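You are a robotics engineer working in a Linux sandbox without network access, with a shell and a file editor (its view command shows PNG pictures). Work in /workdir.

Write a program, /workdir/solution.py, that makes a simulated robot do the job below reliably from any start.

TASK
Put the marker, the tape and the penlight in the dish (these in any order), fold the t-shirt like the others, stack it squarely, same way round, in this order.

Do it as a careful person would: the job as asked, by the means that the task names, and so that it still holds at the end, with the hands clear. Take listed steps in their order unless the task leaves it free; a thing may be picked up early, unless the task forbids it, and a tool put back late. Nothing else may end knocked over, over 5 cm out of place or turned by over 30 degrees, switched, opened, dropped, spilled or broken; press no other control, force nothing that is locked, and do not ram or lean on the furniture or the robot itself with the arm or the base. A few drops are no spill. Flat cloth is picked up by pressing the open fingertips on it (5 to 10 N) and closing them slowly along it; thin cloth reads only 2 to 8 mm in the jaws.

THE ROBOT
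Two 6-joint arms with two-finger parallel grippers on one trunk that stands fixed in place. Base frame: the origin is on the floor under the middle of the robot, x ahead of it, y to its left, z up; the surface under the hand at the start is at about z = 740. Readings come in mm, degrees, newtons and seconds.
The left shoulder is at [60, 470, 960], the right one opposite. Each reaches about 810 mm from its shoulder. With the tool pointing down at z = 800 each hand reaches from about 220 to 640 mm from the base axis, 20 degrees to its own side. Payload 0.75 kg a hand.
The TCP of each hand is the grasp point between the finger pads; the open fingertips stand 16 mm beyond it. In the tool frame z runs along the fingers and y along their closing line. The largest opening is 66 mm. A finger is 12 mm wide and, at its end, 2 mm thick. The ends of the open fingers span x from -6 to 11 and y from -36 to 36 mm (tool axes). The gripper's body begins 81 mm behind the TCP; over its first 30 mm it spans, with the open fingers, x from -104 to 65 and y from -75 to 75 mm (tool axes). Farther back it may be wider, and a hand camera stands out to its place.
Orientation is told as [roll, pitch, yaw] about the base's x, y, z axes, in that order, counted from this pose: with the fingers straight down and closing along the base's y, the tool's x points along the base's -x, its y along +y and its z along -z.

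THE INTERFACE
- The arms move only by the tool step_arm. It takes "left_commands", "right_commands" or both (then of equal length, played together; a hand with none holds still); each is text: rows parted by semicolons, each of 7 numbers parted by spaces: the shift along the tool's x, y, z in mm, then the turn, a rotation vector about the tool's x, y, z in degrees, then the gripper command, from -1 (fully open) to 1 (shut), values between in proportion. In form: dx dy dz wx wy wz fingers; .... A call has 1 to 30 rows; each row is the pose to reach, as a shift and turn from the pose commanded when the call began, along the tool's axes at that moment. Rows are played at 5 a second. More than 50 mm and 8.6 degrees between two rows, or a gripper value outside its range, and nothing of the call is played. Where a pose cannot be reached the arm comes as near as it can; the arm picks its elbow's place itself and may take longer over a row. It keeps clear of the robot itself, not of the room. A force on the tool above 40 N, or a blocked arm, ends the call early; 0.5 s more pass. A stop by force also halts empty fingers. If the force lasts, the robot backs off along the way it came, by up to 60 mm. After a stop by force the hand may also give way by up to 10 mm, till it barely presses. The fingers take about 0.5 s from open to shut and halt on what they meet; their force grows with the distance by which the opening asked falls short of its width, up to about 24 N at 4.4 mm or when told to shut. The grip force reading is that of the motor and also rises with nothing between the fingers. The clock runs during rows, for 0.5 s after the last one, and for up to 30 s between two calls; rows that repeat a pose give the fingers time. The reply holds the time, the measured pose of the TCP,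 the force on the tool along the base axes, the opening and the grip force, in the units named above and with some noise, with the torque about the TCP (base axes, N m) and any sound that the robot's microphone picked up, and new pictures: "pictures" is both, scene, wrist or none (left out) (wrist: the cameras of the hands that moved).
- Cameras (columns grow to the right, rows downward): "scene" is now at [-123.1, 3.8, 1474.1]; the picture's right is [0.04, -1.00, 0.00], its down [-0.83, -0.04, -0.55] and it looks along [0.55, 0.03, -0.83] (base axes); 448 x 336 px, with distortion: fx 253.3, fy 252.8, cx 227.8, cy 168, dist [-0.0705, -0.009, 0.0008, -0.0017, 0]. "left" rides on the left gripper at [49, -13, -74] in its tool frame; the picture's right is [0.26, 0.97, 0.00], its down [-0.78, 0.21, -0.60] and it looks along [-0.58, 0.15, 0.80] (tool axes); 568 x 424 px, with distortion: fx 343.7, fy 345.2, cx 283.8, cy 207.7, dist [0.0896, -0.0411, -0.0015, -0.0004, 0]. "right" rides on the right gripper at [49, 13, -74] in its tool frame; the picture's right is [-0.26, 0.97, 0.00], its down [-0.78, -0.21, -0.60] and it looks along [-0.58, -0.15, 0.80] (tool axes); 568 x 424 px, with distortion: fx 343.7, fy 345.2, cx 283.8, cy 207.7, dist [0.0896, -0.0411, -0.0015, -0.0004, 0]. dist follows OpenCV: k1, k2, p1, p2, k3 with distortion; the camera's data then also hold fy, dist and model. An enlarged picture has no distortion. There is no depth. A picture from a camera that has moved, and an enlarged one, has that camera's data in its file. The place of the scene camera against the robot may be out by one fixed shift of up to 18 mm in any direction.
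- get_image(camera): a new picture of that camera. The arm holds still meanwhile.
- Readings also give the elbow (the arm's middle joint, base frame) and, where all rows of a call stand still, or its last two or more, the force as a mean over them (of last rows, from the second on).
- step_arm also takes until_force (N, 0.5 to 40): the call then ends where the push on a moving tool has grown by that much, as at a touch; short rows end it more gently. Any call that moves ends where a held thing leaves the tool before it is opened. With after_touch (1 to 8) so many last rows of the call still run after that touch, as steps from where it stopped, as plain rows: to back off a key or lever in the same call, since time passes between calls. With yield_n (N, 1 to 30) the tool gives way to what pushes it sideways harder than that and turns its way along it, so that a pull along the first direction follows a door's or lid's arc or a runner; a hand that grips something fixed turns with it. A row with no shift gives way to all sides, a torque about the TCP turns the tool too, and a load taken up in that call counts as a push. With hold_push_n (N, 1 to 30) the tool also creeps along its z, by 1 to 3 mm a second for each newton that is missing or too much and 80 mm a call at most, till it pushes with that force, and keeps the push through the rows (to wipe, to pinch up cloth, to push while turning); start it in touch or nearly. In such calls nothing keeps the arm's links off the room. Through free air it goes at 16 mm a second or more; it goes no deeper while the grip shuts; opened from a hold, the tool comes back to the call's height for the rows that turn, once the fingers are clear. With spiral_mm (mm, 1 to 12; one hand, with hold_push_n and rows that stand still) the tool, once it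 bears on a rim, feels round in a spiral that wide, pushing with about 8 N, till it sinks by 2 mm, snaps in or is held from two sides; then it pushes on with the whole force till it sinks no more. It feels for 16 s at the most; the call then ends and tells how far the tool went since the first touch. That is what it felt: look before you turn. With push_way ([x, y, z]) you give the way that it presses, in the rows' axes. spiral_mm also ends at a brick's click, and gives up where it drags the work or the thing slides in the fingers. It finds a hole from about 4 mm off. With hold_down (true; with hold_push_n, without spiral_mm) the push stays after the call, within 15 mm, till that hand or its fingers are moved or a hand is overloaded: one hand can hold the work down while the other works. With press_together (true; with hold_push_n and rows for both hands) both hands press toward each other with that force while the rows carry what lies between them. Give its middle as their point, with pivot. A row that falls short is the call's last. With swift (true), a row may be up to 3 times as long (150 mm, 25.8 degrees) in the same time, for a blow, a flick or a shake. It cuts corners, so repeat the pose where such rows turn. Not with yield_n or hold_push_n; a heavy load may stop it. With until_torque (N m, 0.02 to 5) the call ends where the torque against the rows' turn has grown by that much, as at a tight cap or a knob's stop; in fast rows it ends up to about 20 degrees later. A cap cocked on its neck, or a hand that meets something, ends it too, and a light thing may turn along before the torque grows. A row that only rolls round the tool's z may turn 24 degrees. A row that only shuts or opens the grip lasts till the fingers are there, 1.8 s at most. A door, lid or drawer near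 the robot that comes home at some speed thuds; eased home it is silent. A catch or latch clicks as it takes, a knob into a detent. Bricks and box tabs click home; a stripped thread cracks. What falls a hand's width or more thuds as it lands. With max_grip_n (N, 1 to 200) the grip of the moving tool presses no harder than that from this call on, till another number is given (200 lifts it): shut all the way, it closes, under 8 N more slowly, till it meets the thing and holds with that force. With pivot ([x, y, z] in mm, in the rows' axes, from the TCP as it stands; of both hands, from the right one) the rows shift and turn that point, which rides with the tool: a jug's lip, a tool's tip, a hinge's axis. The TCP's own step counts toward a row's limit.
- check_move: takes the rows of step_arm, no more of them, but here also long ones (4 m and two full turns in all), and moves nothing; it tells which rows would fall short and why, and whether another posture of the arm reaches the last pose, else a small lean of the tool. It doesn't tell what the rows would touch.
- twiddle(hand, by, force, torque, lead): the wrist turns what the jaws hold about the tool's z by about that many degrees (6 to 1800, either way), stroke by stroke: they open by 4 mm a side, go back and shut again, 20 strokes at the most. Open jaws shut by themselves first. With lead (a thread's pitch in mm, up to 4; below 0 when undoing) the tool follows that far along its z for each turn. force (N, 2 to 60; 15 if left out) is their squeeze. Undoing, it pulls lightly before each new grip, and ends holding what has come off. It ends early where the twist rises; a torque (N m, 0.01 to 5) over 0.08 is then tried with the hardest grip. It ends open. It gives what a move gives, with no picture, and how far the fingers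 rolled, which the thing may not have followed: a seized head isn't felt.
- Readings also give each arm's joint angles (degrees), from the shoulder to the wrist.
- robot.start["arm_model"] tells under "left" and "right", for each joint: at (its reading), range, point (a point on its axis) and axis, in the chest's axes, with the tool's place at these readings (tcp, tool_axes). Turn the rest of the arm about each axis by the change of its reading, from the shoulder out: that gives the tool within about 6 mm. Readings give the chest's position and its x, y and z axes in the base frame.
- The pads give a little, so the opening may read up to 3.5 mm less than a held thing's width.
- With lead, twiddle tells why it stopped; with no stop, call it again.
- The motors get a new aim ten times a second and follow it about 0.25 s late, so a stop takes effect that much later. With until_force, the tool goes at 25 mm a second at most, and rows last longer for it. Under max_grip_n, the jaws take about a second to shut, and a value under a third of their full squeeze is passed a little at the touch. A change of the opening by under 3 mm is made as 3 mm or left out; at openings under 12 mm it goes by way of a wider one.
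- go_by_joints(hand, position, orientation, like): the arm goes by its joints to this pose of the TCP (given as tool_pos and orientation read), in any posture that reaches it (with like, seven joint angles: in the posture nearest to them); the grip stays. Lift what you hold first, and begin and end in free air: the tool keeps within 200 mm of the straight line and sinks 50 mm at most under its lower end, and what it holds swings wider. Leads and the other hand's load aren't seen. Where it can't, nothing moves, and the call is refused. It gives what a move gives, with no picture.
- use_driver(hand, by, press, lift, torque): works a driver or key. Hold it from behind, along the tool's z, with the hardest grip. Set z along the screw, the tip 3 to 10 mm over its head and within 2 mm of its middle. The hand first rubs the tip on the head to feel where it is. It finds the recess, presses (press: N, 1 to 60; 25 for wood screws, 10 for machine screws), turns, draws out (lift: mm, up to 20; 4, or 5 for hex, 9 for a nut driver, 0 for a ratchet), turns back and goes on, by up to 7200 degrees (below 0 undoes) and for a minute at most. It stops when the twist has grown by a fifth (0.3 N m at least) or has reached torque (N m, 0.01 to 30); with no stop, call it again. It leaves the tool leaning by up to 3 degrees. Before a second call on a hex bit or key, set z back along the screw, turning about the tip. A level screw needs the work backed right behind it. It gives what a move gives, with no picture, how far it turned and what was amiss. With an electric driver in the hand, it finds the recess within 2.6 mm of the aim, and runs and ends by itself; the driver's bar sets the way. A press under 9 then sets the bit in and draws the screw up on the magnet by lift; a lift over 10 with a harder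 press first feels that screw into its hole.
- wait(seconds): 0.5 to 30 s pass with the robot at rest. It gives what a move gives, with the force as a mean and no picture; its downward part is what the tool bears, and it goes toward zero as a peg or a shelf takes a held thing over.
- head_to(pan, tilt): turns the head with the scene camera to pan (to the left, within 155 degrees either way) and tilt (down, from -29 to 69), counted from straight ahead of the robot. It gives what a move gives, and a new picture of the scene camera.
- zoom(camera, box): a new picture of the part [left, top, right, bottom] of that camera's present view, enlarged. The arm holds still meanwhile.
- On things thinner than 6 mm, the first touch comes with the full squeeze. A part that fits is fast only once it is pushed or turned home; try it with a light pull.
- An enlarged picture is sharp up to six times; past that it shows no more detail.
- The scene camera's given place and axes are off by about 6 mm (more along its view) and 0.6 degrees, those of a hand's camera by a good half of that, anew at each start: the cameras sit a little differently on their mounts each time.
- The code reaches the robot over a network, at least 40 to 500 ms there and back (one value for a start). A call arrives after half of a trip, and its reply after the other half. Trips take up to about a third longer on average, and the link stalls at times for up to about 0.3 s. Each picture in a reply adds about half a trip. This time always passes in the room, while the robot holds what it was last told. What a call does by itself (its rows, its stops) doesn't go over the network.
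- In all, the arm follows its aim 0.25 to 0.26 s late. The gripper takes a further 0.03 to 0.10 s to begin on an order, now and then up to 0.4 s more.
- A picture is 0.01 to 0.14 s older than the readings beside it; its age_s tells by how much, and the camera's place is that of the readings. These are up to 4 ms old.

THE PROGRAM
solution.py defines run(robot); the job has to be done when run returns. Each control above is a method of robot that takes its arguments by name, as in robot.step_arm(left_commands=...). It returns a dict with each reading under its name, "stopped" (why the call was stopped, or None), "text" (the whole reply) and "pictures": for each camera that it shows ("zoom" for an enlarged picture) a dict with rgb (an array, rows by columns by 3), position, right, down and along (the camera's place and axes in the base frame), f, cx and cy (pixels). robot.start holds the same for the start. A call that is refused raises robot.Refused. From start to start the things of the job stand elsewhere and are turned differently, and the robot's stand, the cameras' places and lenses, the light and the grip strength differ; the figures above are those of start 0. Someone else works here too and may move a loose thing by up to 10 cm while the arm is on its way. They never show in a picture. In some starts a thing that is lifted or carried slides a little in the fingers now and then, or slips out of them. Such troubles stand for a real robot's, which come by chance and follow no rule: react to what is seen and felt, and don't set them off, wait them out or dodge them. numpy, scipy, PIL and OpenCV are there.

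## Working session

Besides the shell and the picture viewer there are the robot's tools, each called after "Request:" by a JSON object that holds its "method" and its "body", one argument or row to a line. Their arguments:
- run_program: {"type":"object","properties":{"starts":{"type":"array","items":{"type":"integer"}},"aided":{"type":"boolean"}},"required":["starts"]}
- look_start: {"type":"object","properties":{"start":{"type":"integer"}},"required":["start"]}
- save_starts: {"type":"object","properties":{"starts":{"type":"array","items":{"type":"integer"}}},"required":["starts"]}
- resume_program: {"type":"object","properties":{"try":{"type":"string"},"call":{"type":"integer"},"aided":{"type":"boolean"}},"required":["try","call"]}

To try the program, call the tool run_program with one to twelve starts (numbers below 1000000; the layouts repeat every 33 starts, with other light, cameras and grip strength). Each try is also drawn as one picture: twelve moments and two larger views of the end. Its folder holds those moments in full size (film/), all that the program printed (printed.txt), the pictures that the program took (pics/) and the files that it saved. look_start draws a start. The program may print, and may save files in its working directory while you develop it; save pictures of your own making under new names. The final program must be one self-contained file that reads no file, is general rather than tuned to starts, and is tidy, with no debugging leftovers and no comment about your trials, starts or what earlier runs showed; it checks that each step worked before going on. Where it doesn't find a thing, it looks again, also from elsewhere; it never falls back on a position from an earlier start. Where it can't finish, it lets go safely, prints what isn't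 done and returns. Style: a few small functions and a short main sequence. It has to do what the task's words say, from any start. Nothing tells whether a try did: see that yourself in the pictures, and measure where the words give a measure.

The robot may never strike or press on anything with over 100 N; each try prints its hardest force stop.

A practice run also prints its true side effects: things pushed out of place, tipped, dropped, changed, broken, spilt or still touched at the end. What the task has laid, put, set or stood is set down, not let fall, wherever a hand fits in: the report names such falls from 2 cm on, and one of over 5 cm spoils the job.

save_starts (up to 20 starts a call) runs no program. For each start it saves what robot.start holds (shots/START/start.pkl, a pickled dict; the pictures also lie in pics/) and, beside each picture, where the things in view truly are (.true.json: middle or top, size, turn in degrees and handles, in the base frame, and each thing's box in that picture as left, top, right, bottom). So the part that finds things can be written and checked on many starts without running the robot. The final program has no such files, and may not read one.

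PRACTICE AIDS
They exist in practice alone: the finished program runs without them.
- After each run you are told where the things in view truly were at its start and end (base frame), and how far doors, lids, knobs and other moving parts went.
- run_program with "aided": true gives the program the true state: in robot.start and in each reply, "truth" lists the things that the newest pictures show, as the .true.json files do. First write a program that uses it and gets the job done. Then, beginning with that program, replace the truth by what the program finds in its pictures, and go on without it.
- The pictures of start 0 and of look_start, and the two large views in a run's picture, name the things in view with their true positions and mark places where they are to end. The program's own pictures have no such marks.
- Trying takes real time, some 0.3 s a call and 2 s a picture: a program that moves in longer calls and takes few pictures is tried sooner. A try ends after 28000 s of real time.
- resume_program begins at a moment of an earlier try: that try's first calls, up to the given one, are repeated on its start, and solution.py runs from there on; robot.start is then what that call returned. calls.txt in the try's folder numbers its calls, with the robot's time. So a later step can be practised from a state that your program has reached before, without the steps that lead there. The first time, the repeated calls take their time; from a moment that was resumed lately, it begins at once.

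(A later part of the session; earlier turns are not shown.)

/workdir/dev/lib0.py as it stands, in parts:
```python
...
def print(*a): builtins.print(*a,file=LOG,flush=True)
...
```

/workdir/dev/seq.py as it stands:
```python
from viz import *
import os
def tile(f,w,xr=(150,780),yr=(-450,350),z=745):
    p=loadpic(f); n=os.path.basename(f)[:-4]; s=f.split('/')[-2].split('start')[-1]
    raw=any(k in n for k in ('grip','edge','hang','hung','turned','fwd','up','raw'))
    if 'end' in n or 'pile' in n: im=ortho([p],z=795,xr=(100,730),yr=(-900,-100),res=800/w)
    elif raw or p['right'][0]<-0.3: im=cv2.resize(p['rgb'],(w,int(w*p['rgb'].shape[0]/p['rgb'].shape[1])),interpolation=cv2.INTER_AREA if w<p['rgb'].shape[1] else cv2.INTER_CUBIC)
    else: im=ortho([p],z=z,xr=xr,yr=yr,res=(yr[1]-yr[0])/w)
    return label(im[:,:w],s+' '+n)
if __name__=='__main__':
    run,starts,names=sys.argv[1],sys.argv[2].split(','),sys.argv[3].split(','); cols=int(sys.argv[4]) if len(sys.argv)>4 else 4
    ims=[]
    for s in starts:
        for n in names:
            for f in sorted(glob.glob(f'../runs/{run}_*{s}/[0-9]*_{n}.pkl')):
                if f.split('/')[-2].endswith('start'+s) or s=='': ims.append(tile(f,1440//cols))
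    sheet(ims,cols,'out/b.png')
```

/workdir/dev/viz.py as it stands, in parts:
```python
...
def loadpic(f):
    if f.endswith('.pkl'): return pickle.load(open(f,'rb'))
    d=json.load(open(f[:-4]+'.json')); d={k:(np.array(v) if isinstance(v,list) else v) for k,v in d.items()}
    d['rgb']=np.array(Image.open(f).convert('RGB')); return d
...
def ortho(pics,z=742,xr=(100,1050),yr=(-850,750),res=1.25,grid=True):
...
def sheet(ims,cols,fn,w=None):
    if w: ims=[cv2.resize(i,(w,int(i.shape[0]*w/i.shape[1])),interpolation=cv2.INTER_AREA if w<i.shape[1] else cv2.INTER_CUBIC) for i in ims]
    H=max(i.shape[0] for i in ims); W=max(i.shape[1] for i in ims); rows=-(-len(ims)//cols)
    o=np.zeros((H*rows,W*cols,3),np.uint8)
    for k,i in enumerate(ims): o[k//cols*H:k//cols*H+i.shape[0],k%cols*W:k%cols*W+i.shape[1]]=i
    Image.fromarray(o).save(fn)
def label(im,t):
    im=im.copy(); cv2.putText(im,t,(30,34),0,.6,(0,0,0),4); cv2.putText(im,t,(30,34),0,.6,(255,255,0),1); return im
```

View /workdir/dev/out/b1.png

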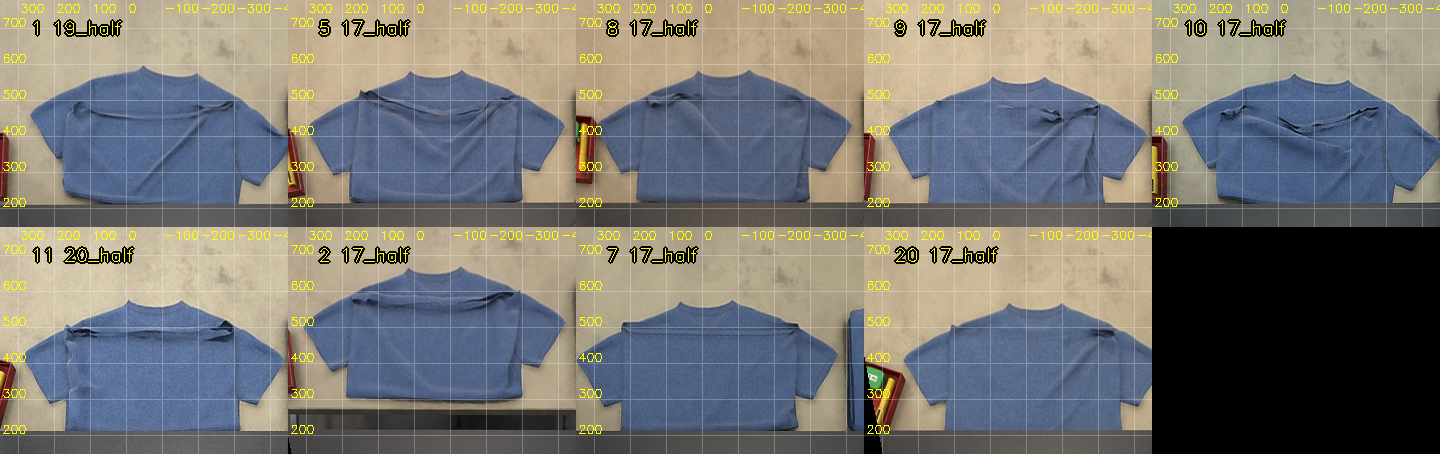

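View /workdir/dev/out/b2.png

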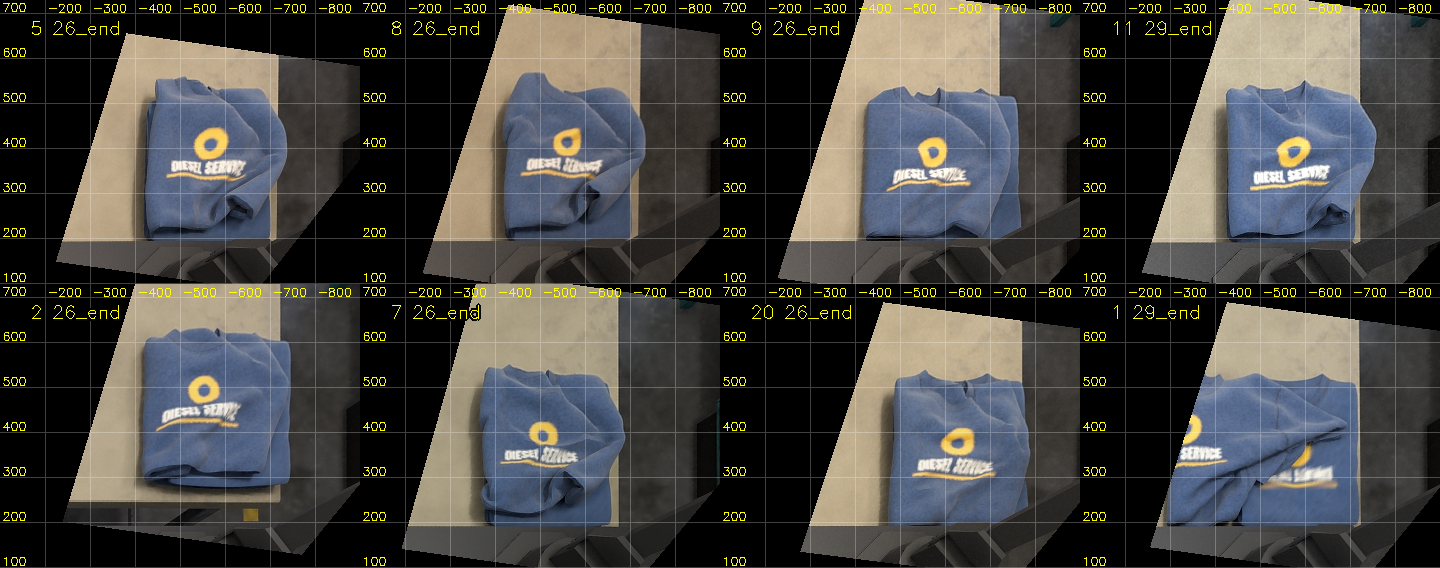

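```bash
cd /workdir; for s in 5 8 9 11 2 7 20 1 10; do echo == $s; sed -n '/items done/,$p' runs/015_start$s/log.txt | grep -E "taut|  neck| shirt|way|drawn|fold at|dragged|\] end|corner|felt|STOP.*force" | sed -e "s/'own': \[\[[^]]*\], \[[^]]*\], \[[^]]*\], \[[^]]*\]\], //" -e "s/, \[[0-9]*, -[0-9]*, 749, [-0-9.]*\]//" -e 's/^\[ *[0-9]*\] //' -e 's/\.0//g' | cut -c1-170 | tail -n +2 | tr '\n' ';'; echo; done
```

```text
== 5
STOP 177.9 stopped in row 3 (left hand): the force on the tool changed by as much as was asked; the commanded pose now lies on the row's line, as far along as the tool go; taut 187 187 [-0.9, 2.4, 0.3] [-1.2, -2.6, -2.7]; neck [617. -59.] 37 430 [604, -61, 742]; neck [584. -59.] 4 471.24819141310877 [569, -60, 742]; shirt [575. -57.] 0.4; fold at [141, 142, 146]; way [  -2. -257.]; drawn [ 586. -268.] -14 45 [572, -271, 742]; drawn [ 587. -312.] -15 1 [573, -314, 742];dragged {'nec': [574, -314, 742], 'top': 820, 'cor': [[230, -159, 765], [235, -505, 790], [405, -632, 784], [561, -169, 749]]} [[382, -586, 769, -89]]; fold at [143, 150, 150];end {'nec': [518, -539, 785], 'top': 836, 'cor': [[219, -443, 788], [234, -648, 810], [538, -682, 787], [568, -458, 781]]} [[382, -586, 769, -89]]; corner 1 [ 234. -648.] [-30. -72.];STOP 274.7 stopped in row 7 (right hand): the force on the tool changed by as much as was asked; the commanded pose now lies on the row's line, as far along as the tool g; felt 12 7.2 [-5.7, -0.3, 8]; corner -1 [ 538. -682.] [ -0. -43.];STOP 289.2 stopped in row 8 (right hand): the force on the tool changed by as much as was asked; the commanded pose now lies on the row's line, as far along as the tool g; felt 6 3.6 [0.2, -0.7, 4.4];end2 {'nec': [553, -576, 788], 'top': 823, 'cor': [[568, -464, 790], [212, -456, 791], [221, -708, 795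], [535, -707, 780]]} [[382, -586, 769, -89]]; corner 1 [ 221. -708.] [-17. -12.];STOP 313.6 stopped in row 8 (right hand): the force on the tool changed by as much as was asked; the commanded pose now lies on the row's line, as far along as the tool g; felt 8 3.6 [-0.6, 0.2, 7.5]; corner -1 [ 535. -707.] [  3. -18.];end3 {'nec': [551, -579, 793], 'top': 821, 'cor': [[557, -459, 789], [210, -459, 793], [220, -729, 790], [536, -707, 780]]} [[382, -586, 769, -89]];
== 8
STOP 197.3 stopped in row 3 (left hand): the force on the tool changed by as much as was asked; the commanded pose now lies on the row's line, as far along as the tool go; taut 178 180 [-0.7, 4.6, -2.4] [-0.7, -5.2, -3.6]; neck [612. -58.] 33 430 [600, -56, 742]; neck [583. -59.] 4 467.4161735808286 [570, -57, 742]; shirt [574. -56.] 0; fold at [152, 149, 152]; way [  -3. -261.]; drawn [ 584. -263.] -13 54 [572, -263, 742]; drawn [ 588. -316.] -16 1 [571, -315, 742];dragged {'nec': [572, -314, 742], 'top': 820, 'cor': [[554, -156, 748], [228, -160, 767], [354, -617, 783], [497, -544, 798]]} [[382, -586, 769, -89]]; fold at [157, 157, 153];end {'nec': [503, -525, 795], 'top': 842, 'cor': [[568, -459, 786], [222, -432, 797], [275, -662, 793], [530, -683, 790]]} [[382, -586, 769, -89]]; corner 1 [ 275. -662.] [-71. -60.];STOP 303.6 stopped in row 6 (right hand): the force on the tool changed by as much as was asked; the commanded pose now lies on the row's line, as far along as the tool g; felt 18 0 [-1.1, 0.7, 6.4]; corner -1 [ 530. -683.] [  6. -44.];STOP 321.7 stopped in row 8 (right hand): the force on the tool changed by as much as was asked; the commanded pose now lies on the row's line, as far along as the tool g; felt 10 3.2 [0, 0.3, 3.7];end2 {'nec': [540, -566, 781], 'top': 834, 'cor': [[568, -465, 786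], [222, -433, 799], [248, -654, 790], [535, -709, 782]]} [[382, -586, 769, -89]]; corner 1 [ 248. -654.] [-44. -68.];STOP 347.7 stopped in row 7 (right hand): the force on the tool changed by as much as was asked; the commanded pose now lies on the row's line, as far along as the tool g; felt 16 0 [-2.7, 1.7, 5]; corner -1 [ 535. -709.] [  1. -18.];end3 {'nec': [540, -566, 781], 'top': 821, 'cor': [[568, -465, 786], [222, -433, 799], [227, -696, 797], [535, -709, 781]]} [[382, -586, 769, -89]];
== 9
STOP 239.5 stopped in row 3 (left hand): the force on the tool changed by as much as was asked; the commanded pose now lies on the row's line, as far along as the tool go; taut 198 202 [-1.4, 5.9, -3.5] [-0.1, -4, -2.8]; neck [589. -78.] 17 430 [576, -80, 742]; neck [589. -78.] 17 4516947018027626 [575, -80, 742]; neck [565. -78.] -7 472.1387992422427 [551, -80, 742]; shirt [559. -77.] -1.1; fold at [139, 140, 145]; way [   8. -235.]; drawn [ 566. -274.] 3 39 [552, -277, 742]; drawn [ 567. -312.] 1 1 [552, -314, 742];dragged {'nec': [553, -313, 742], 'top': 805, 'cor': [[199, -158, 771], [224, -515, 779], [443, -604, 783], [541, -172, 756]]} [[382, -646, 769, -88]]; fold at [137, 141, 144];end {'nec': [501, -530, 781], 'top': 823, 'cor': [[215, -438, 770], [202, -676, 792], [521, -713, 781], [543, -456, 750]]} [[382, -646, 769, -88]]; corner 1 [ 202. -676.] [  2. -52.];STOP 360.8 stopped in row 8 (right hand): the force on the tool changed by as much as was asked; the commanded pose now lies on the row's line, as far along as the tool g; felt 12 3.6 [-4, 1.6, 13.9]; corner -1 [ 521. -713.] [ 16. -16.];STOP 391.2 stopped in row 8 (right hand): the force on the tool changed by as much as was asked; the commanded pose now lies on the row's line, as far along as the tool g; felt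 13 4.8 [-1.2, -0.3, 3.2];end2 {'nec': [515, -552, 783], 'top': 818, 'cor': [[543, -458, 751], [208, -454, 771], [211, -713, 788], [543, -712, 783]]} [[382, -646, 769, -88]]; corner 1 [ 211. -713.] [ -7. -15.]; corner -1 [ 543. -712.] [ -6. -17.];
== 11
 neck [575. -79.] 7 430 [561, -82, 742]; shirt [571. -77.] -0.8; fold at [146, 148, 151]; way [  -6. -235.]; drawn [ 564. -279.] 1 32 [550, -280, 742]; drawn [ 562. -309.] 3 2 [549, -311, 742];dragged {'nec': [549, -310, 742], 'top': 807, 'cor': [[207, -154, 760], [282, -575, 787], [421, -633, 782], [539, -169, 752]]} [[382, -589, 769, -89]]; fold at [144, 149, 147];end {'nec': [537, -556, 784], 'top': 843, 'cor': [[535, -431, 780], [209, -440, 790], [226, -663, 821], [524, -706, 780]]} [[382, -589, 769, -89]]; corner 1 [ 226. -663.] [-29. -64.];STOP 362.1 stopped in row 8 (right hand): the force on the tool changed by as much as was asked; the commanded pose now lies on the row's line, as far along as the tool g; felt 12 4.4 [-1.1, -1.3, 8.8]; corner -1 [ 524. -706.] [ 11. -21.];STOP 377.7 stopped in row 8 (right hand): the force on the tool changed by as much as was asked; the commanded pose now lies on the row's line, as far along as the tool g; felt 11 2.3 [-0.1, 0.1, 3.2];end2 {'nec': [547, -561, 786], 'top': 820, 'cor': [[535, -434, 788], [206, -443, 792], [212, -718, 795], [536, -716, 783]]} [[382, -589, 769, -89]]; corner 1 [ 212. -718.] [-15.  -9.]; corner -1 [ 536. -716.] [ -1. -11.];
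== 2
STOP 207.2 stopped in row 3 (left hand): the force on the tool changed by as much as was asked; the commanded pose now lies on the row's line, as far along as the tool go; taut 186 186 [-3.3, 7.4, -4.3] [-0.8, -0.8, 0.2]; neck [681. -56.] 15 430 [670, -58, 742]; neck [676. -61.] 10 448.958647250344 [668, -59, 742]; neck [662. -63.] -5 463.1333824485664 [654, -58, 742]; shirt [660. -52.] 0.9; fold at [150, 151, 158]; way [   2. -259.]; drawn [ 664. -264.] -3 46 [653, -268, 742]; drawn [ 665. -308.] -3 3 [653, -311, 742];dragged {'nec': [654, -310, 742], 'top': 810, 'cor': [[636, -164, 745], [308, -158, 765], [317, -513, 795], [535, -635, 781]]} [[480, -624, 769, -90]]; fold at [151, 154, 154];end {'nec': [628, -555, 781], 'top': 823, 'cor': [[320, -431, 779], [311, -673, 797], [628, -671, 785], [652, -449, 752]]} [[480, -624, 769, -90]]; corner 1 [ 311. -673.] [-14. -54.];STOP 323.3 stopped in row 8 (right hand): the force on the tool changed by as much as was asked; the commanded pose now lies on the row's line, as far along as the tool g; felt 10 0 [-4.1, 2.8, 5.7]; corner -1 [ 628. -671.] [  5. -57.];STOP 343.7 stopped in row 8 (right hand): the force on the tool changed by as much as was asked; the commanded pose now lies on the row's line, as far along as the tool g; felt 8 1.9 [-4.8, 1.5, 1.7];end2 {'nec': [650, -583, 781], 'top': 820, 'cor': [[322, -434, 777], [309, -676, 790], [629, -702, 782], [651, -459, 759]]} [[480, -624, 769, -90]]; corner 1 [ 309. -676.] [-12. -51.];STOP 369.4 stopped in row 8 (right hand): the force on the tool changed by as much as was asked; the commanded pose now lies on the row's line, as far along as the tool g; felt 10 3.4 [-0.7, 1.4, 7.2]; corner -1 [ 629. -702.] [  4. -26.];STOP 388.9 stopped in row 8 (right hand): the force on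 the tool changed by as much as was asked; the commanded pose now lies on the row's line, as far along as the tool g; felt 9 4 [3.1, -1.5, 2.4];end3 {'nec': [644, -605, 781], 'top': 820, 'cor': [[650, -470, 777], [306, -464, 791], [307, -703, 794], [632, -721, 781]]} [[480, -624, 769, -90]];
== 7
STOP 237.8 stopped in row 7 (left hand): the force on the tool changed by as much as was asked; the commanded pose now lies on the row's line, as far along as the tool go; taut 202 227 [0.7, 4.4, -4.7] [-1.2, -4.2, -4.2]; neck [596. -11.] 27 430 [581, -14, 742]; neck [573. -11.] 5 461538472577449 [559, -14, 742]; shirt [569.  -9.] 0.8; fold at [145, 150, 149]; way [  -4. -254.]; drawn [ 579. -224.] -15 38 [565, -227, 742]; drawn [ 584. -264.] -20 -2 [566, -265, 742];dragged {'nec': [567, -264, 742], 'top': 820, 'cor': [[553, -120, 749], [220, -109, 754], [343, -560, 782], [508, -499, 788]]} [[382, -536, 769, -89]]; fold at [149, 161, 160];end {'nec': [539, -513, 789], 'top': 844, 'cor': [[557, -391, 784], [241, -380, 788], [278, -625, 790], [525, -640, 787]]} [[382, -536, 769, -89]]; corner 1 [ 278. -625.] [-76. -50.];STOP 362.2 stopped in row 8 (right hand): the force on the tool changed by as much as was asked; the commanded pose now lies on the row's line, as far along as the tool g; felt 13 5.9 [-3.7, 0.1, 10.4]; corner -1 [ 525. -640.] [ 10. -35.];STOP 389 stopped in row 8 (right hand): the force on the tool changed by as much as was asked; the commanded pose now lies on the row's line, as far along as the tool got; felt 5 0 [-1, 0.3, 1.6];end2 {'nec': [506, -581, 789], 'top': 827, 'cor': [[235, -391, 789], [158, -640, 780], [460, -701, 782], [538, -424, 790]]} [[382, -536, 769, -89]]; corner 1 [ 158. -640.] [ 44. -35.]; felt 60 0 [-1.2, 1.3, 2.5]; corner -1 [ 460. -701.] [75.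 26.];STOP 447.4 stopped in row 8 (right hand): the force on the tool changed by as much as was asked; the commanded pose now lies on the row's line, as far along as the tool g; felt 10 4.8 [-1.4, 1, 2.3];end3 {'nec': [519, -572, 797], 'top': 834, 'cor': [[538, -421, 790], [231, -407, 795], [227, -702, 805], [522, -676, 778]]} [[382, -536, 769, -89]];
== 20
STOP 202.8 stopped in row 3 (left hand): the force on the tool changed by as much as was asked; the commanded pose now lies on the row's line, as far along as the tool go; taut 188 193 [-0.6, 9.4, -5.4] [-0.7, -1.7, -0.8]; neck [ 601. -126.] 34 430 [589, -126, 742]; neck [ 579. -126.] 12 468.20999893691146 [567, -126, 742]; neck [ 566. -125.] -1 484.2984201801661 [554, -125, 742]; shirt [ 559. -122.] -0.5; fold at [144, 144, 143]; way [   4. -241.]; drawn [ 559. -326.] 4 37 [547, -326, 742]; drawn [ 558. -361.] 5 2 [547, -360, 742];dragged {'nec': [547, -360, 742], 'top': 807, 'cor': [[533, -214, 748], [190, -220, 751], [283, -629, 787], [426, -669, 791]]} [[382, -658, 769, -88]]; fold at [143, 143, 141];end {'nec': [515, -630, 785], 'top': 823, 'cor': [[192, -490, 771], [183, -731, 792], [517, -730, 798], [532, -498, 783]]} [[382, -658, 769, -88]]; corner 1 [ 183. -731.] [ 15. -51.];STOP 312.2 stopped in row 8 (right hand): the force on the tool changed by as much as was asked; the commanded pose now lies on the row's line, as far along as the tool g; felt 12 0 [-1.4, 2.4, 2.8]; corner -1 [ 517. -730.] [ 17. -52.];STOP 325.5 stopped in row 8 (right hand): the force on the tool changed by as much as was asked; the commanded pose now lies on the row's line, as far along as the tool g; felt 7 2.1 [-1.2, 0.9, 1.3];end2 {'nec': [529, -640, 784], 'top': 822, 'cor': [[194, -488, 780], [183, -734, 782], [520, -757, 780], [526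, -504, 782]]} [[383, -658, 769, -88]]; corner 1 [ 183. -734.] [ 15. -48.];STOP 347.8 stopped in row 8 (right hand): the force on the tool changed by as much as was asked; the commanded pose now lies on the row's line, as far along as the tool g; felt 11 2.1 [-3.1, 4.9, 4.6]; corner -1 [ 520. -757.] [ 14. -25.];STOP 360.9 stopped in row 8 (right hand): the force on the tool changed by as much as was asked; the commanded pose now lies on the row's line, as far along as the tool g; felt 7 5.2 [-0.5, -0.1, 3.9];end3 {'nec': [539, -654, 784], 'top': 821, 'cor': [[521, -504, 790], [190, -514, 799], [187, -756, 779], [535, -765, 790]]} [[383, -658, 769, -88]];
== 1
 neck [ 568. -115.] 4 430 [554, -116, 742]; shirt [ 553. -176.] 3.1; fold at [255, 194, 136];STOP 277.3 stopped in row 3 (right hand): the force on the tool passed its limit at 44 N (the readings are from after the stop); the commanded pose is now the measured on; way [   8. -137.]; drawn [ 584. -252.] -26 60 [576, -248, 742]; drawn [ 591. -306.] -30 6 [579, -306, 742]; drawn [ 591. -311.] -30 0 [580, -311, 742];dragged {'nec': [581, -310, 742], 'top': 798, 'cor': [[504, -77, 741], [207, -390, 745], [404, -610, 781], [611, -237, 742]]} [[383, -598, 769, -89]]; fold at [232, 231, 99];end {'nec': [577, -362, 747], 'top': 814, 'cor': [[220, -303, 756], [403, -695, 785], [425, -691, 794], [580, -343, 743]]} [[383, -598, 769, -89]]; corner 1 [ 403. -695.] [-202.  -32.]; corner -1 [ 425. -691.] [110. -34.];
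== 10
 neck [ 556. -117.] -10 430 [542, -115, 742]; shirt [ 539. -167.] 6.4; fold at [268, 179, 129];STOP 236.7 stopped in row 2 (right hand): the force on the tool passed its limit at 48 N (the readings are from after the stop); the commanded pose is now the measured on;STOP 245.4 stopped in row 3 (right hand): the force on the tool passed its limit at 47 N (the readings are from after the stop); the commanded pose is now the measured on; way [  25. -146.]; drawn [ 569. -252.] -12 60 [559, -246, 742]; drawn [ 582. -309.] -18 1 [565, -306, 742];dragged {'nec': [566, -305, 742], 'top': 799, 'cor': [[465, -75, 741], [198, -404, 759], [361, -620, 781], [593, -230, 742]]} [[412, -591, 769, -89]]; fold at [228, 224, 94];STOP 273.2 stopped in row 1 (right hand): the force on the tool passed its limit at 40 N (the readings are from after the stop); the commanded pose is now the measured on;dragged {'nec': [566, -305, 742], 'top': 799, 'cor': [[465, -75, 741], [198, -404, 759], [361, -620, 781], [593, -230, 742]]} [[412, -591, 769, -89]]; fold at [175, 224, 94];dragged {'nec': [566, -305, 742], 'top': 799, 'cor': [[465, -75, 741], [198, -404, 759], [361, -620, 781], [593, -230, 742]]} [[412, -591, 769, -89]]; fold at [108, 224, 94];
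```

View /workdir/dev/out/b3.png

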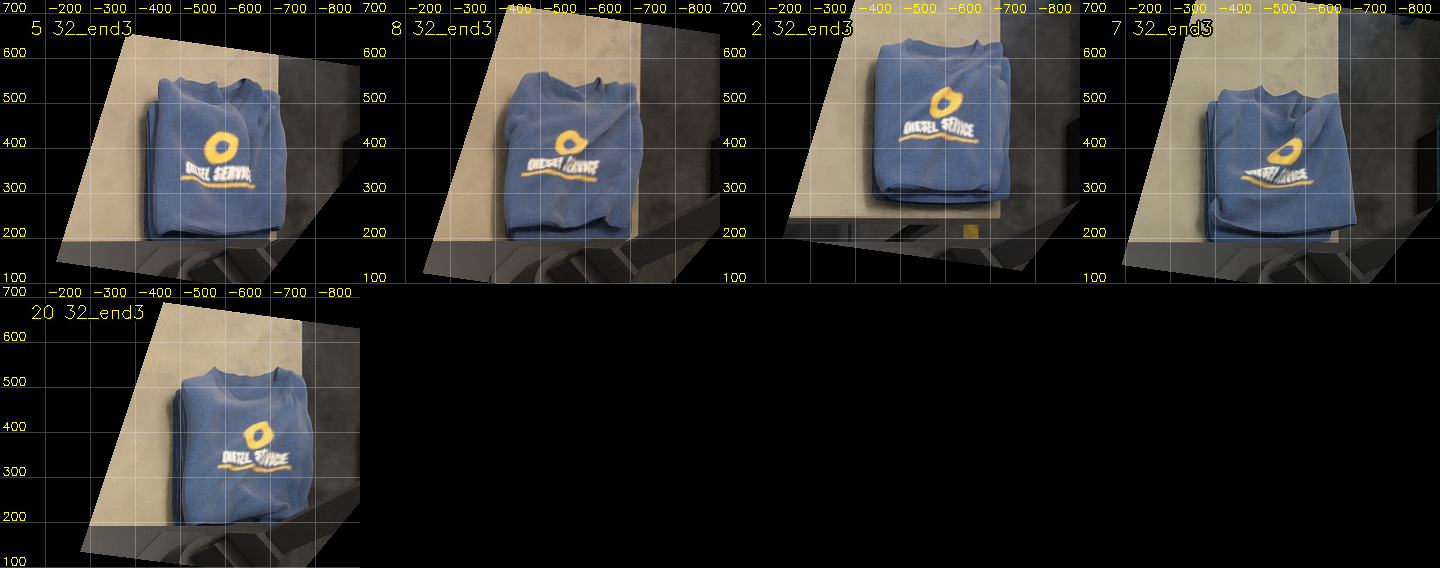

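```bash
cd /workdir; ls runs | tr '\n' ' '; echo; for f in dev/e4.py dev/e5.py dev/e6.py; do echo "== $f"; grep -nE "^VAR|^ *[0-9]+: *dict|flow|mode|^def |#" $f | cut -c1-220 | head -40; done
```

```text
002_start1 004_start4 005_start4 006_start1 006_start10 006_start21 006_start25 007_start1 007_start10 007_start21 007_start25 007_start29 007_start5 007_start8 007_start9 008_start0 009_start0 009_start1 009_start10 009_start11 009_start15 009_start17 009_start21 009_start23 009_start5 009_start6 009_start8 009_start9 010_start0 010_start1 010_start10 010_start11 010_start15 010_start5 010_start6 010_start8 010_start9 011_start0 011_start1 011_start10 011_start11 011_start21 011_start25 011_start5 011_start8 011_start9 012_start12 012_start13 012_start17 012_start2 012_start20 012_start23 012_start28 012_start29 012_start3 012_start4 012_start6 012_start7 013_start10 013_start12 013_start2 013_start20 013_start6 013_start7 014_start0 014_start1 014_start10 014_start11 014_start12 014_start2 014_start20 014_start3 014_start5 014_start7 014_start8 014_start9 015_start0 015_start1 015_start10 015_start11 015_start12 015_start2 015_start20 015_start3 015_start5 015_start7 015_start8 015_start9 
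== dev/e4.py
2:def run(robot):
4:    flow,s1,opt={10:('S',0,'corner'),25:('S',0,'top'),1:('S',0,'side'),8:('S',0,'corner2'),21:('Z',1,'flaps'),29:('Z',0,'flaps'),9:('Z',0,'none'),5:('Z',1,'flaps2')}[sid]
11:    yc=-62; hw=193; O=665 if flow=='S' else 705; H=300
15:    if flow=='S': b.tips(**way([(250,930),(255,840),(262,775)]))
47:    if flow=='S':
92:    sgn=1 if flow=='S' else -1
93:    ae=(a[mid].max() if flow=='S' else a[mid].min())
99:        p=P3(q-sgn*u*dd*(1 if flow=='Z' else .7),z); ways.append((p,reach('right',p,ori(yaw))))
== dev/e5.py
2:def catenary(L,H,mu=.8):
5:def run(robot):
7:    flow,par,H={0:('A',80,340),1:('A',160,300),5:('A',240,360),6:('C',160,340),8:('C',260,320),9:('D','mid',340),10:('D','walk',340),
81:    if flow=='A':
87:    if flow in 'CD':
92:            middrag(q,PL-10 if flow=='C' and 0 else PL+1)
94:            if flow=='C': page(V(PF-190,outline(PF-190)[1]+off[1]),par)
96:    if flow=='B':
== dev/e6.py
2:def catenary(L,H,mu=.8):
5:def arc(p0,p1,hgt,z0,z1,n=8):
7:def run(robot):
9:    flow,par,hemrel,W,rel={0:('A',50,'high',36,'air'),1:('A',90,'press',36,'press'),5:('A',130,'high',24,'press'),8:('A',70,'higher',24,'air'),9:('A',110,'higher',30,'press'),
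16:    yc={'A':-62,'B2':25,'B1':-35}[flow]; yd={'A':400,'B2':480,'B1':510}[flow]
25:    O=PF if flow=='A' else 590; hw=174; H=330
78:    if flow=='A':
88:    if flow=='B1':
94:    if flow=='B2':
```

```bash
cd /workdir; sed -n '78,110p' dev/e5.py | cut -c1-240; sed -n '9,10p;78,105p' dev/e6.py | cut -c1-260; cd dev; python3 - <<'E'
from viz import *
from seq import tile
ims=[]
for r in ('010','011'):
    for d in sorted(glob.glob(f'../runs/{r}_start*')):
        fs=sorted(glob.glob(d+'/[0-9]*.pkl'))
        if fs: ims.append(label(ortho([loadpic(fs[-1])],z=780,xr=(150,700),yr=(-850,-150),res=700/240,grid=False),r[1:]+'s'+d.split('start')[1]+fs[-1].split('/')[-1][2:-4]))
sheet(ims,6,'out/b.png')
E
```

```text
            b.pinch({'right':(p,R,50,V(0,0))},nrow=1,over=860,z=781 if onpile else 742)
            b.tips(step=25,right=[(P3(p+V(0,-5),795),),(V(x,yb+28,795),)]); release(['right'],V(0,-1))
    xm=O[0]-195
    if flow=='A':
        flap('left'); b.look('flap')
        q=cuff('right'); dy=-293-O[1]
        b.tips(step=25,right=[(P3(q+V(0,-20),790),),(P3(q+V(0,dy/2),800),),(P3(q+V(PF-O[0],dy+15),795),)]); release(['right'],V(0,-1))
        b.tips(right=(V(330,-700,960),ori(0))); b.look('dragged',[130,75,400,277])
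        page(V(PF-190,outline(PF-190)[1]+off[1]),par)
    if flow in 'CD':
        flap('right'); flap('left'); b.look('flap')
        q=V(xm,outline(xm)[0]+off[1])
        if par=='mid': middrag(q,PR)
        else:
            middrag(q,PL-10 if flow=='C' and 0 else PL+1)
            b.tips(right=(V(330,-700,960),ori(0))); b.look('dragged',[130,75,400,277])
            if flow=='C': page(V(PF-190,outline(PF-190)[1]+off[1]),par)
            else: walk(PL+5)
    if flow=='B':
        flap('right'); b.look('flap')
        G={}
        for h,x in (('left',250),('right',O[0]-85)):
            y=outline(x)[0]+off[1]+20; q=V(x,y)
            G[h]=(q,level(h,P3(q,758),-90),40,V(0,0)) if h=='left' else (q+V(0,-5),ori(0),50,V(0,0))
        b.pinch(G,nrow=1,over=850); b.look('rawgrip')
        y0=G['left'][0][1]
        def way2(pts): return {h:[(V(G[h][0][0]+(5 if h=='right' else -5),y,z),reach(h,V(G[h][0][0],y,z),ori(-90) if h=='left' else ori(0),590)) for y,z in pts] for h in SH}
        yh=-225
        b.tips(step=30,**way2([(y0+20,800),(y0+50,900),(y0,980),(yh-40,990)])); b.show('hung'); b.look('rawhung')
        b.tips(step=30,**way2([(yh+20,990),(yh+130,920),(yh+210,830),(yh+262,775)])); b.show('laid'); b.look('rawlaid')
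        release(SH,V(0,1)); b.park(); b.look('flipped')
        q=V(xm,outline(xm)[0]+off[1])
        if par=='mid': middrag(q,PR)
    flow,par,hemrel,W,rel={0:('A',50,'high',36,'air'),1:('A',90,'press',36,'press'),5:('A',130,'high',24,'press'),8:('A',70,'higher',24,'air'),9:('A',110,'higher',30,'press'),
        10:('B2',0,'high',30,'air'),11:('B2',1,'higher',30,'press'),21:('B1',70,'high',30,'press'),25:('B1',110,'higher',30,'air')}[sid]
    if flow=='A':
        flap('left'); b.look('flap')
        q=cuff('right'); dy=-305-O[1]
        b.tips(step=25,right=[(P3(q+V(0,-20),790),),(P3(q+V(0,dy/2),800),),(P3(q+V(PF-O[0],dy+10),792),)]); b.look('rawdrag',[130,75,400,277])
        dy=-305-b.shirt['neck'][1]; b.tips(step=15,right=[(b.ctip('right')+V(0,min(dy,0),0),)]); release(['right'],V(0,-1),rel,783)
        b.tips(right=(V(330,-700,960),ori(0))); b.look('dragged',[130,75,400,277])
        x=PF-195; p,R=edge('right',V(x,outline(x)[1]),V(0,1),lean=20)
        P=arc(p,V(p[0],PR+22),par,748,802,10); ways=[(x,ori(0,20-40*(i+1)/10,-90)) for i,x in enumerate(P)]
        b.tips(step=35,right=ways); release(['right'],V(0,-1),rel,790,50)
        pilelook('end'); corners()
    if flow=='B1':
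        flap('right'); b.look('flap'); x=O[0]-195; y=outline(x)[0]
        p=V(x,y+20); b.pinch({'left':(p,level('left',P3(p,758),-75),36,V(0,0))},over=850); R=b.cmd['left'][1]
        P=arc(p,V(x,y+572-32),par,748,765,10); b.tips(step=35,left=[(q,level('left',q,-75)) for q in P]); release(['left'],V(0,1),rel,752)
        b.tips(left=(V(330,600,960),ori(0))); b.look('flipped',[60,75,330,277])
        middrag(V(x,outline(x)[0])); pilelook('end')
    if flow=='B2':
        flap('right'); b.look('flap')
        G={}
        for h,x in (('right',O[0]-372+45),('left',O[0]-105)):
            y=outline(x)[0]; q=V(x,y+22)
            G[h]=(q,level(h,P3(q,758),-55),36,V(0,0)) if h=='left' else (V(x,y+15),ori(0,15,90),50,V(0,0))
        b.pinch(G,over=850); b.look('rawgrip')
        y0=G['left'][0][1]
        def way2(pts): return {h:[(V(G[h][0][0],y,z),reach(h,V(G[h][0][0],y,z),ori(-55) if h=='left' else ori(0),585)) for y,z in pts] for h in SH}
        yh=-125
        b.tips(step=30,**way2([(y0+10,800),(y0+10,900),(yh-10,985)])); b.show('hung'); b.look('rawhung')
        b.tips(step=30,**way2([[(yh+40,940),(yh+110,850),(yh+190,800),(yh+262,775)],[(yh+60,970),(yh+150,900),(yh+220,820),(yh+262,775)]][par])); b.show('laid'); b.look('rawlaid')
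```

View /workdir/dev/out/b.png

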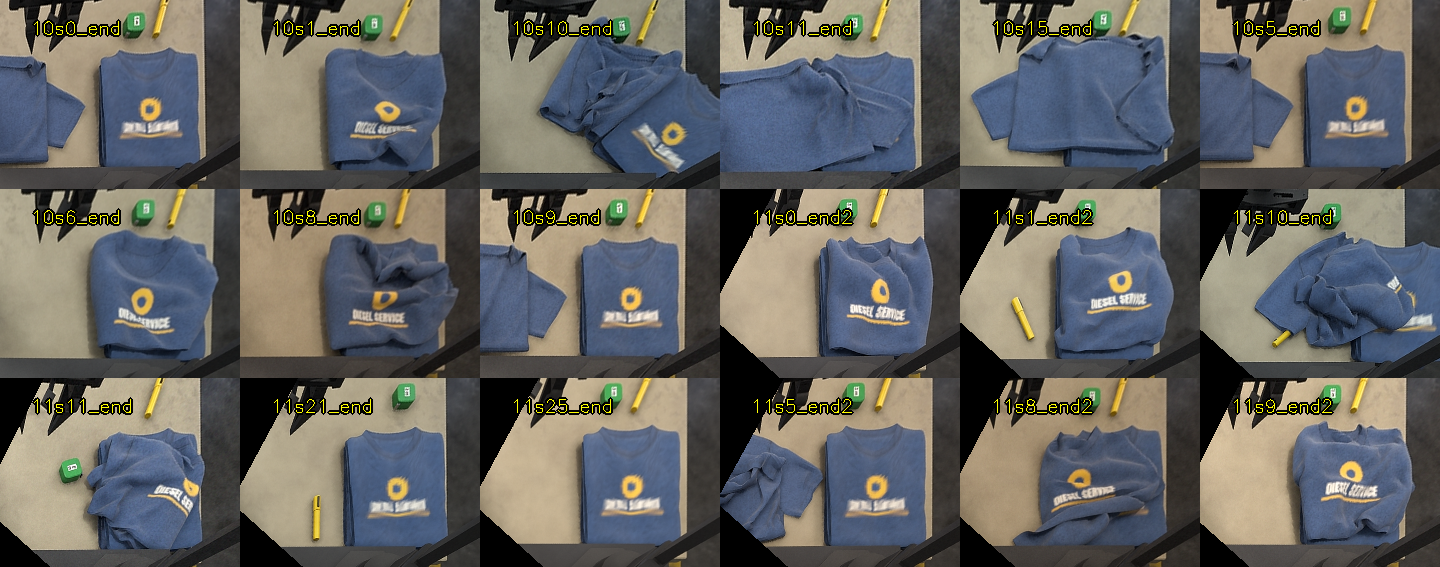

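```bash
cd /workdir/dev; ls ../runs/010_start1{1,5}/*.pkl ../runs/011_start{10,11,21,25}/*.pkl ../runs/010_start{6,8}/*.pkl | sed 's/.*runs.//' | tr '\n' ' '; python3 - <<'E'
from viz import *
ims=[]
for d,ns in (('011_start10',('flap','rawhung','flipped')),('011_start11',('flap','rawhung','flipped')),('010_start6',('flap','dragged')),('011_start21',('flipped',)),('011_start25',('flipped',)),('010_start11',('flipped',)),('010_start15',('flipped',))):
    for n in ns:
        for f in glob.glob(f'../runs/{d}/[0-9]*_{n}.pkl'):
            p=loadpic(f)
            im=cv2.resize(p['rgb'],(360,270)) if 'raw' in n else ortho([p],z=750,xr=(150,750),yr=(-480,320),res=800/360)
            ims.append(label(im,d[1:3]+'s'+d.split('start')[1]+n))
sheet(ims,4,'out/b.png')
E
```

```text
010_start11/00_init.pkl 010_start11/01_up.pkl 010_start11/02_over.pkl 010_start11/03_half.pkl 010_start11/04_flap.pkl 010_start11/05_rawgrip.pkl 010_start11/06_rawhung.pkl 010_start11/07_rawlaid.pkl 010_start11/08_flipped.pkl 010_start11/09_end.pkl 010_start15/00_init.pkl 010_start15/01_up.pkl 010_start15/02_over.pkl 010_start15/03_half.pkl 010_start15/04_flap.pkl 010_start15/05_rawgrip.pkl 010_start15/06_rawhung.pkl 010_start15/07_rawlaid.pkl 010_start15/08_flipped.pkl 010_start15/09_dragged.pkl 010_start15/10_w1.pkl 010_start15/11_end.pkl 010_start6/00_init.pkl 010_start6/01_up.pkl 010_start6/02_over.pkl 010_start6/03_half.pkl 010_start6/04_flap.pkl 010_start6/05_dragged.pkl 010_start6/06_edge.pkl 010_start6/07_rawmid.pkl 010_start6/08_rawlaid.pkl 010_start6/09_end.pkl 010_start8/00_init.pkl 010_start8/01_up.pkl 010_start8/02_over.pkl 010_start8/03_half.pkl 010_start8/04_flap.pkl 010_start8/05_dragged.pkl 010_start8/06_edge.pkl 010_start8/07_rawmid.pkl 010_start8/08_rawlaid.pkl 010_start8/09_end.pkl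 011_start10/00_init.pkl 011_start10/01_up.pkl 011_start10/02_up2.pkl 011_start10/03_over.pkl 011_start10/04_half.pkl 011_start10/05_flap.pkl 011_start10/06_rawgrip.pkl 011_start10/07_rawhung.pkl 011_start10/08_rawlaid.pkl 011_start10/09_flipped.pkl 011_start10/10_rawclimb.pkl 011_start10/11_end.pkl 011_start11/00_init.pkl 011_start11/01_up.pkl 011_start11/02_up2.pkl 011_start11/03_over.pkl 011_start11/04_half.pkl 011_start11/05_flap.pkl 011_start11/06_rawgrip.pkl 011_start11/07_rawhung.pkl 011_start11/08_rawlaid.pkl 011_start11/09_flipped.pkl 011_start11/10_rawclimb.pkl 011_start11/11_end.pkl 011_start21/00_init.pkl 011_start21/01_up.pkl 011_start21/02_up2.pkl 011_start21/03_over.pkl 011_start21/04_half.pkl 011_start21/05_flap.pkl 011_start21/06_flipped.pkl 011_start21/07_rawclimb.pkl 011_start21/08_end.pkl 011_start25/00_init.pkl 011_start25/01_up.pkl 011_start25/02_up2.pkl 011_start25/03_over.pkl 011_start25/04_half.pkl 011_start25/05_flap.pkl 011_start25/06_flipped.pkl 011_start25/07_rawclimb.pkl 011_start25/08_end.pkl 
```

View /workdir/dev/out/b.png

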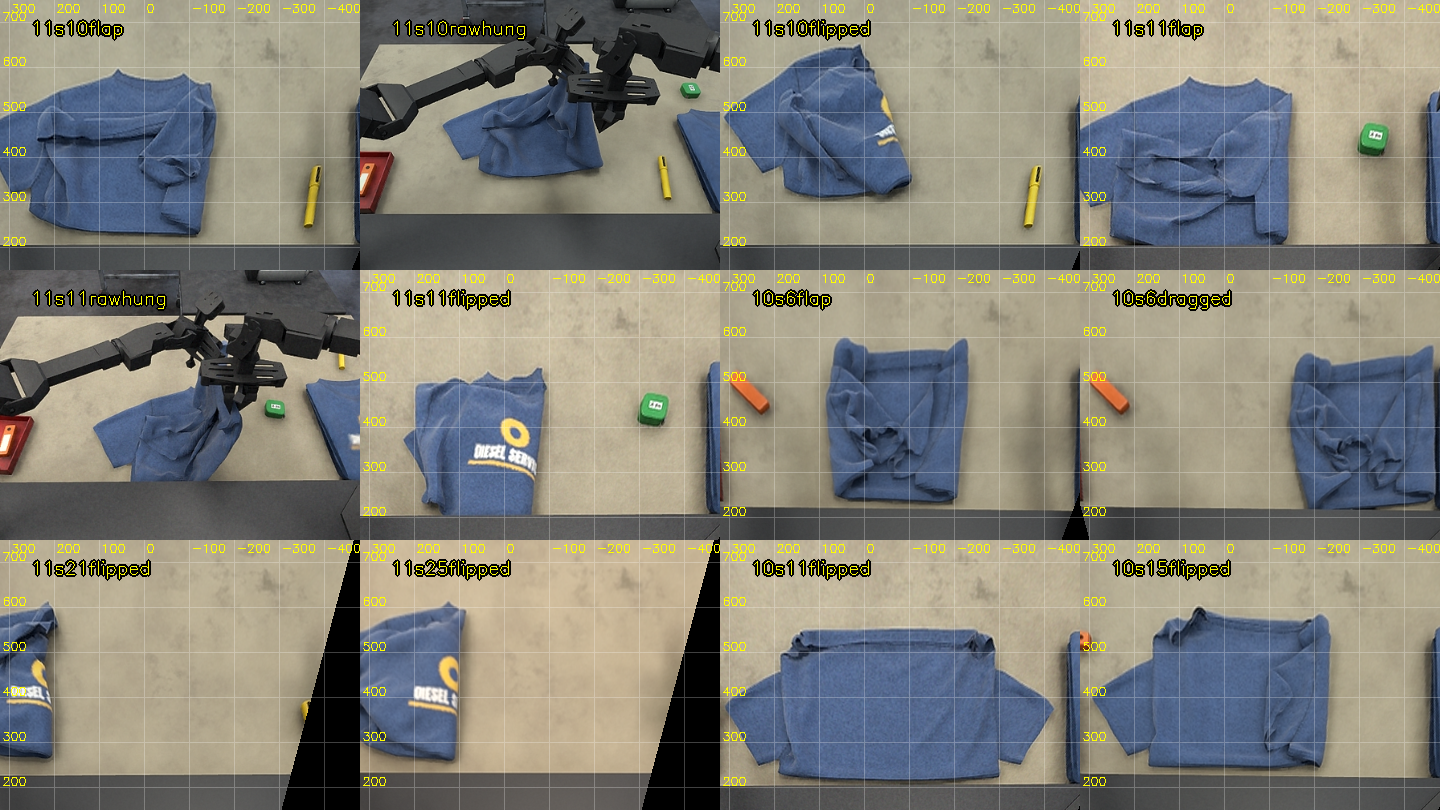

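```bash
cd /workdir; for s in 1 10 7 11; do echo == $s; sed -n '/items done/,/ half /p' runs/015_start$s/log.txt | sed -e "s/, 'top.*//" -e 's/stopped in row.*commanded/../' -e 's/array//g' | cut -c8-210; done; cd dev; python3 seq.py 015 1,10,7,11 init,freed 4; cp out/b.png out/b1.png; python3 - <<'E'
from viz import *
ims=[]
for s in (5,9):
    for n in ('wend00','wend10','wend200'):
        f=glob.glob(f'../runs/015_start{s}/*_{n}.pkl')[0]; p=loadpic(f); print(np.round(p['position']),np.round(p['along'],2)); ims.append(label(cv2.resize(p['rgb'],(480,358),interpolation=cv2.INTER_AREA),f'{s} {n}'))
sheet(ims,3,'out/b.png')
E
```

```text
== 1
items done 205.0
init {'own': [[252, -292, 742], [182, 175, 750], [569, 280, 747], [679, -398, 744]], 'nec': [723.0, -59.0, 742.0]
 shirt [729. -50.] 9.1 509 74
 press {'left': ([-1.2, -0.6, 3.4], 12.8), 'right': ([-0.6, -0.5, 2.5], 11.2)}
 press {'left': ([-1.1, -0.8, 3.4], 13.1), 'right': ([-0.2, -0.0, 5.3], 21.0)}
freed {'own': [[270, -282, 742], [252, 166, 748], [569, 280, 747], [679, -398, 744]], 'nec': [723.0, -59.0, 742.0]
 hem 44 {'left': ([271., 130., 740.]), 'right': ([ 281., -241.,  740.])}
 press {'left': ([0.5, -0.6, 4.6], 15.2), 'right': ([-0.1, 1.6, 3.0], 9.4)}
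 press {'left': ([0.7, -0.8, 4.6], 14.3), 'right': ([2.3, 3.5, 5.6], 16.0)}
 pinch {'left': 2.4, 'right': 3.5} t 230.2
 neck [ 568. -115.] 4 430 [554.0, -116.0, 742.0]
up {'own': [[59, -327, 1065], [112, 144, 1069], [446, 234, 748], [421, -440, 753]], 'nec': [554.0, -116.0, 742.0]
rawover {'own': [[468, -293, 778], [464, 154, 771], [483, 244, 747], [400, -440, 753]], 'nec': [573.0, -122.0, 742.0]
half {'own': [[486, -293, 761], [482, 148, 767], [483, 244, 747], [400, -440, 753]], 'nec': [573.0, -122.0, 742.0]
== 10
items done 171.0
init {'own': [[252, -292, 742], [183, 174, 750], [569, 280, 747], [679, -398, 744]], 'nec': [723.0, -59.0, 742.0]
 shirt [729. -55.] 9.4 509 76
 press {'left': ([-0.1, -0.4, 2.5], 7.6), 'right': ([-0.4, 1.0, 4.7], 18.1)}
 press {'left': ([0.2, -0.5, 5.0], 14.2), 'right': ([-0.2, 1.2, 4.7], 17.9)}
freed {'own': [[272, -283, 742], [254, 166, 746], [569, 280, 747], [679, -398, 744]], 'nec': [723.0, -59.0, 742.0]
 hem 35 {'left': ([276., 126., 740.]), 'right': ([ 286., -245.,  740.])}
 press {'left': ([1.4, -0.7, 3.6], 13.1), 'right': ([0.6, 2.5, 3.3], 13.7)}
 pinch {'left': 3.1, 'right': 2.9} t 193.9
 neck [ 556. -117.] -10 430 [542.0, -115.0, 742.0]
up {'own': [[68, -313, 1046], [117, 138, 1064], [448, 240, 748], [393, -441, 752]], 'nec': [542.0, -115.0, 742.0]
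rawover {'own': [[454, -272, 756], [445, 140, 788], [464, 250, 746], [384, -441, 752]], 'nec': [552.0, -116.0, 742.0]
half {'own': [[459, -273, 764], [446, 127, 767], [465, 250, 746], [384, -441, 752]], 'nec': [553.0, -116.0, 742.0]
== 7
items done 203.4
init {'own': [[252, -242, 742], [184, 225, 750], [569, 330, 747], [679, -347, 744]], 'nec': [723.0, -9.0, 742.0]
 shirt [730.  -3.] 8.8 508 77
 press {'left': ([-0.7, -1.1, 4.3], 16.4), 'right': ([0.0, 2.0, 6.4], 17.9)}
freed {'own': [[270, -237, 742], [258, 222, 751], [569, 330, 747], [679, -347, 744]], 'nec': [723.0, -9.0, 742.0]
 hem 73 {'left': ([272., 202., 740.]), 'right': ([ 278., -202.,  740.])}
 press {'left': ([2.4, -2.2, 4.6], 18.8), 'right': ([1.7, -0.4, 5.7], 22.4)}
 pinch {'left': 4.2, 'right': 3.8} t 232.2
STOP 237.8 .. pose now lies on the row's line, as far along as the tool got 7 [] {'left': (([ 139.,  219., 1070.]), ([-1., -6., -7.])), 'right': (([ 138., -249., 1070.]), ([-3.,  8., -3.]))}
 taut 202 227 [0.7, 4.4, -4.7] [-1.2, -4.2, -4.2]
 neck [596. -11.] 27 430 [581.0, -14.0, 742.0]
 neck [573. -11.] 5 461.0538472577449 [559.0, -14.0, 742.0]
up {'own': [[111, -262, 1073], [93, 221, 1079], [430, 326, 747], [446, -358, 745]], 'nec': [559.0, -14.0, 742.0]
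rawover {'own': [[471, -271, 770], [471, 223, 775], [430, 326, 747], [446, -360, 744]], 'nec': [559.0, -14.0, 742.0]
half {'own': [[491, -260, 768], [500, 214, 760], [430, 326, 747], [446, -360, 744]], 'nec': [559.0, -14.0, 742.0]
== 11
items done 225.1
init {'own': [[252, -292, 742], [190, 175, 751], [569, 280, 747], [679, -398, 744]], 'nec': [723.0, -59.0, 742.0]
 shirt [731. -53.] 8.7 509 74
 press {'left': ([1.3, -2.4, 4.6], 13.4), 'right': ([0.1, 0.5, 1.5], 6.9)}
 press {'left': ([1.4, -2.3, 4.5], 13.3), 'right': ([0.4, 0.6, 4.1], 12.0)}
freed {'own': [[272, -283, 742], [255, 172, 751], [569, 280, 747], [679, -398, 744]], 'nec': [723.0, -59.0, 742.0]
 hem 34 {'left': ([276., 125., 740.]), 'right': ([ 282., -225.,  740.])}
STOP 243.2 None 8 ["right hand out of reach, approached as far as the arm can: row 7 (row 7: the arm would meet the robot's body; short by 9.0 mm and 0.0 degrees)"] {'left': (([276., 125., 810.]), ([1., 
 press {'left': ([0.5, -0.0, 3.4], 16.0), 'right': ([2.8, 2.9, 3.7], 9.8)}
 pinch {'left': 3.1, 'right': 3.8} t 249.9
 neck [575. -79.] 7 430 [561.0, -82.0, 742.0]
up {'own': [[104, -304, 1071], [98, 133, 1081], [441, 264, 747], [430, -423, 745]], 'nec': [561.0, -82.0, 742.0]
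rawover {'own': [[457, -290, 778], [474, 145, 785], [441, 265, 747], [430, -423, 745]], 'nec': [561.0, -82.0, 742.0]
half {'own': [[472, -280, 786], [487, 156, 772], [441, 265, 747], [430, -423, 745]], 'nec': [561.0, -82.0, 742.0]
[ 391. -752. 1094.] [ 0.14 -0.03 -0.99]
[ 406. -652. 1095.] [-0.13 -0.1  -0.99]
[ 389. -752. 1102.] [ 0.15 -0.06 -0.99]
[ 391. -756. 1095.] [ 0.13 -0.04 -0.99]
[ 406. -654. 1097.] [-0.13 -0.1  -0.99]
[ 390. -758. 1105.] [ 0.15 -0.06 -0.99]
```

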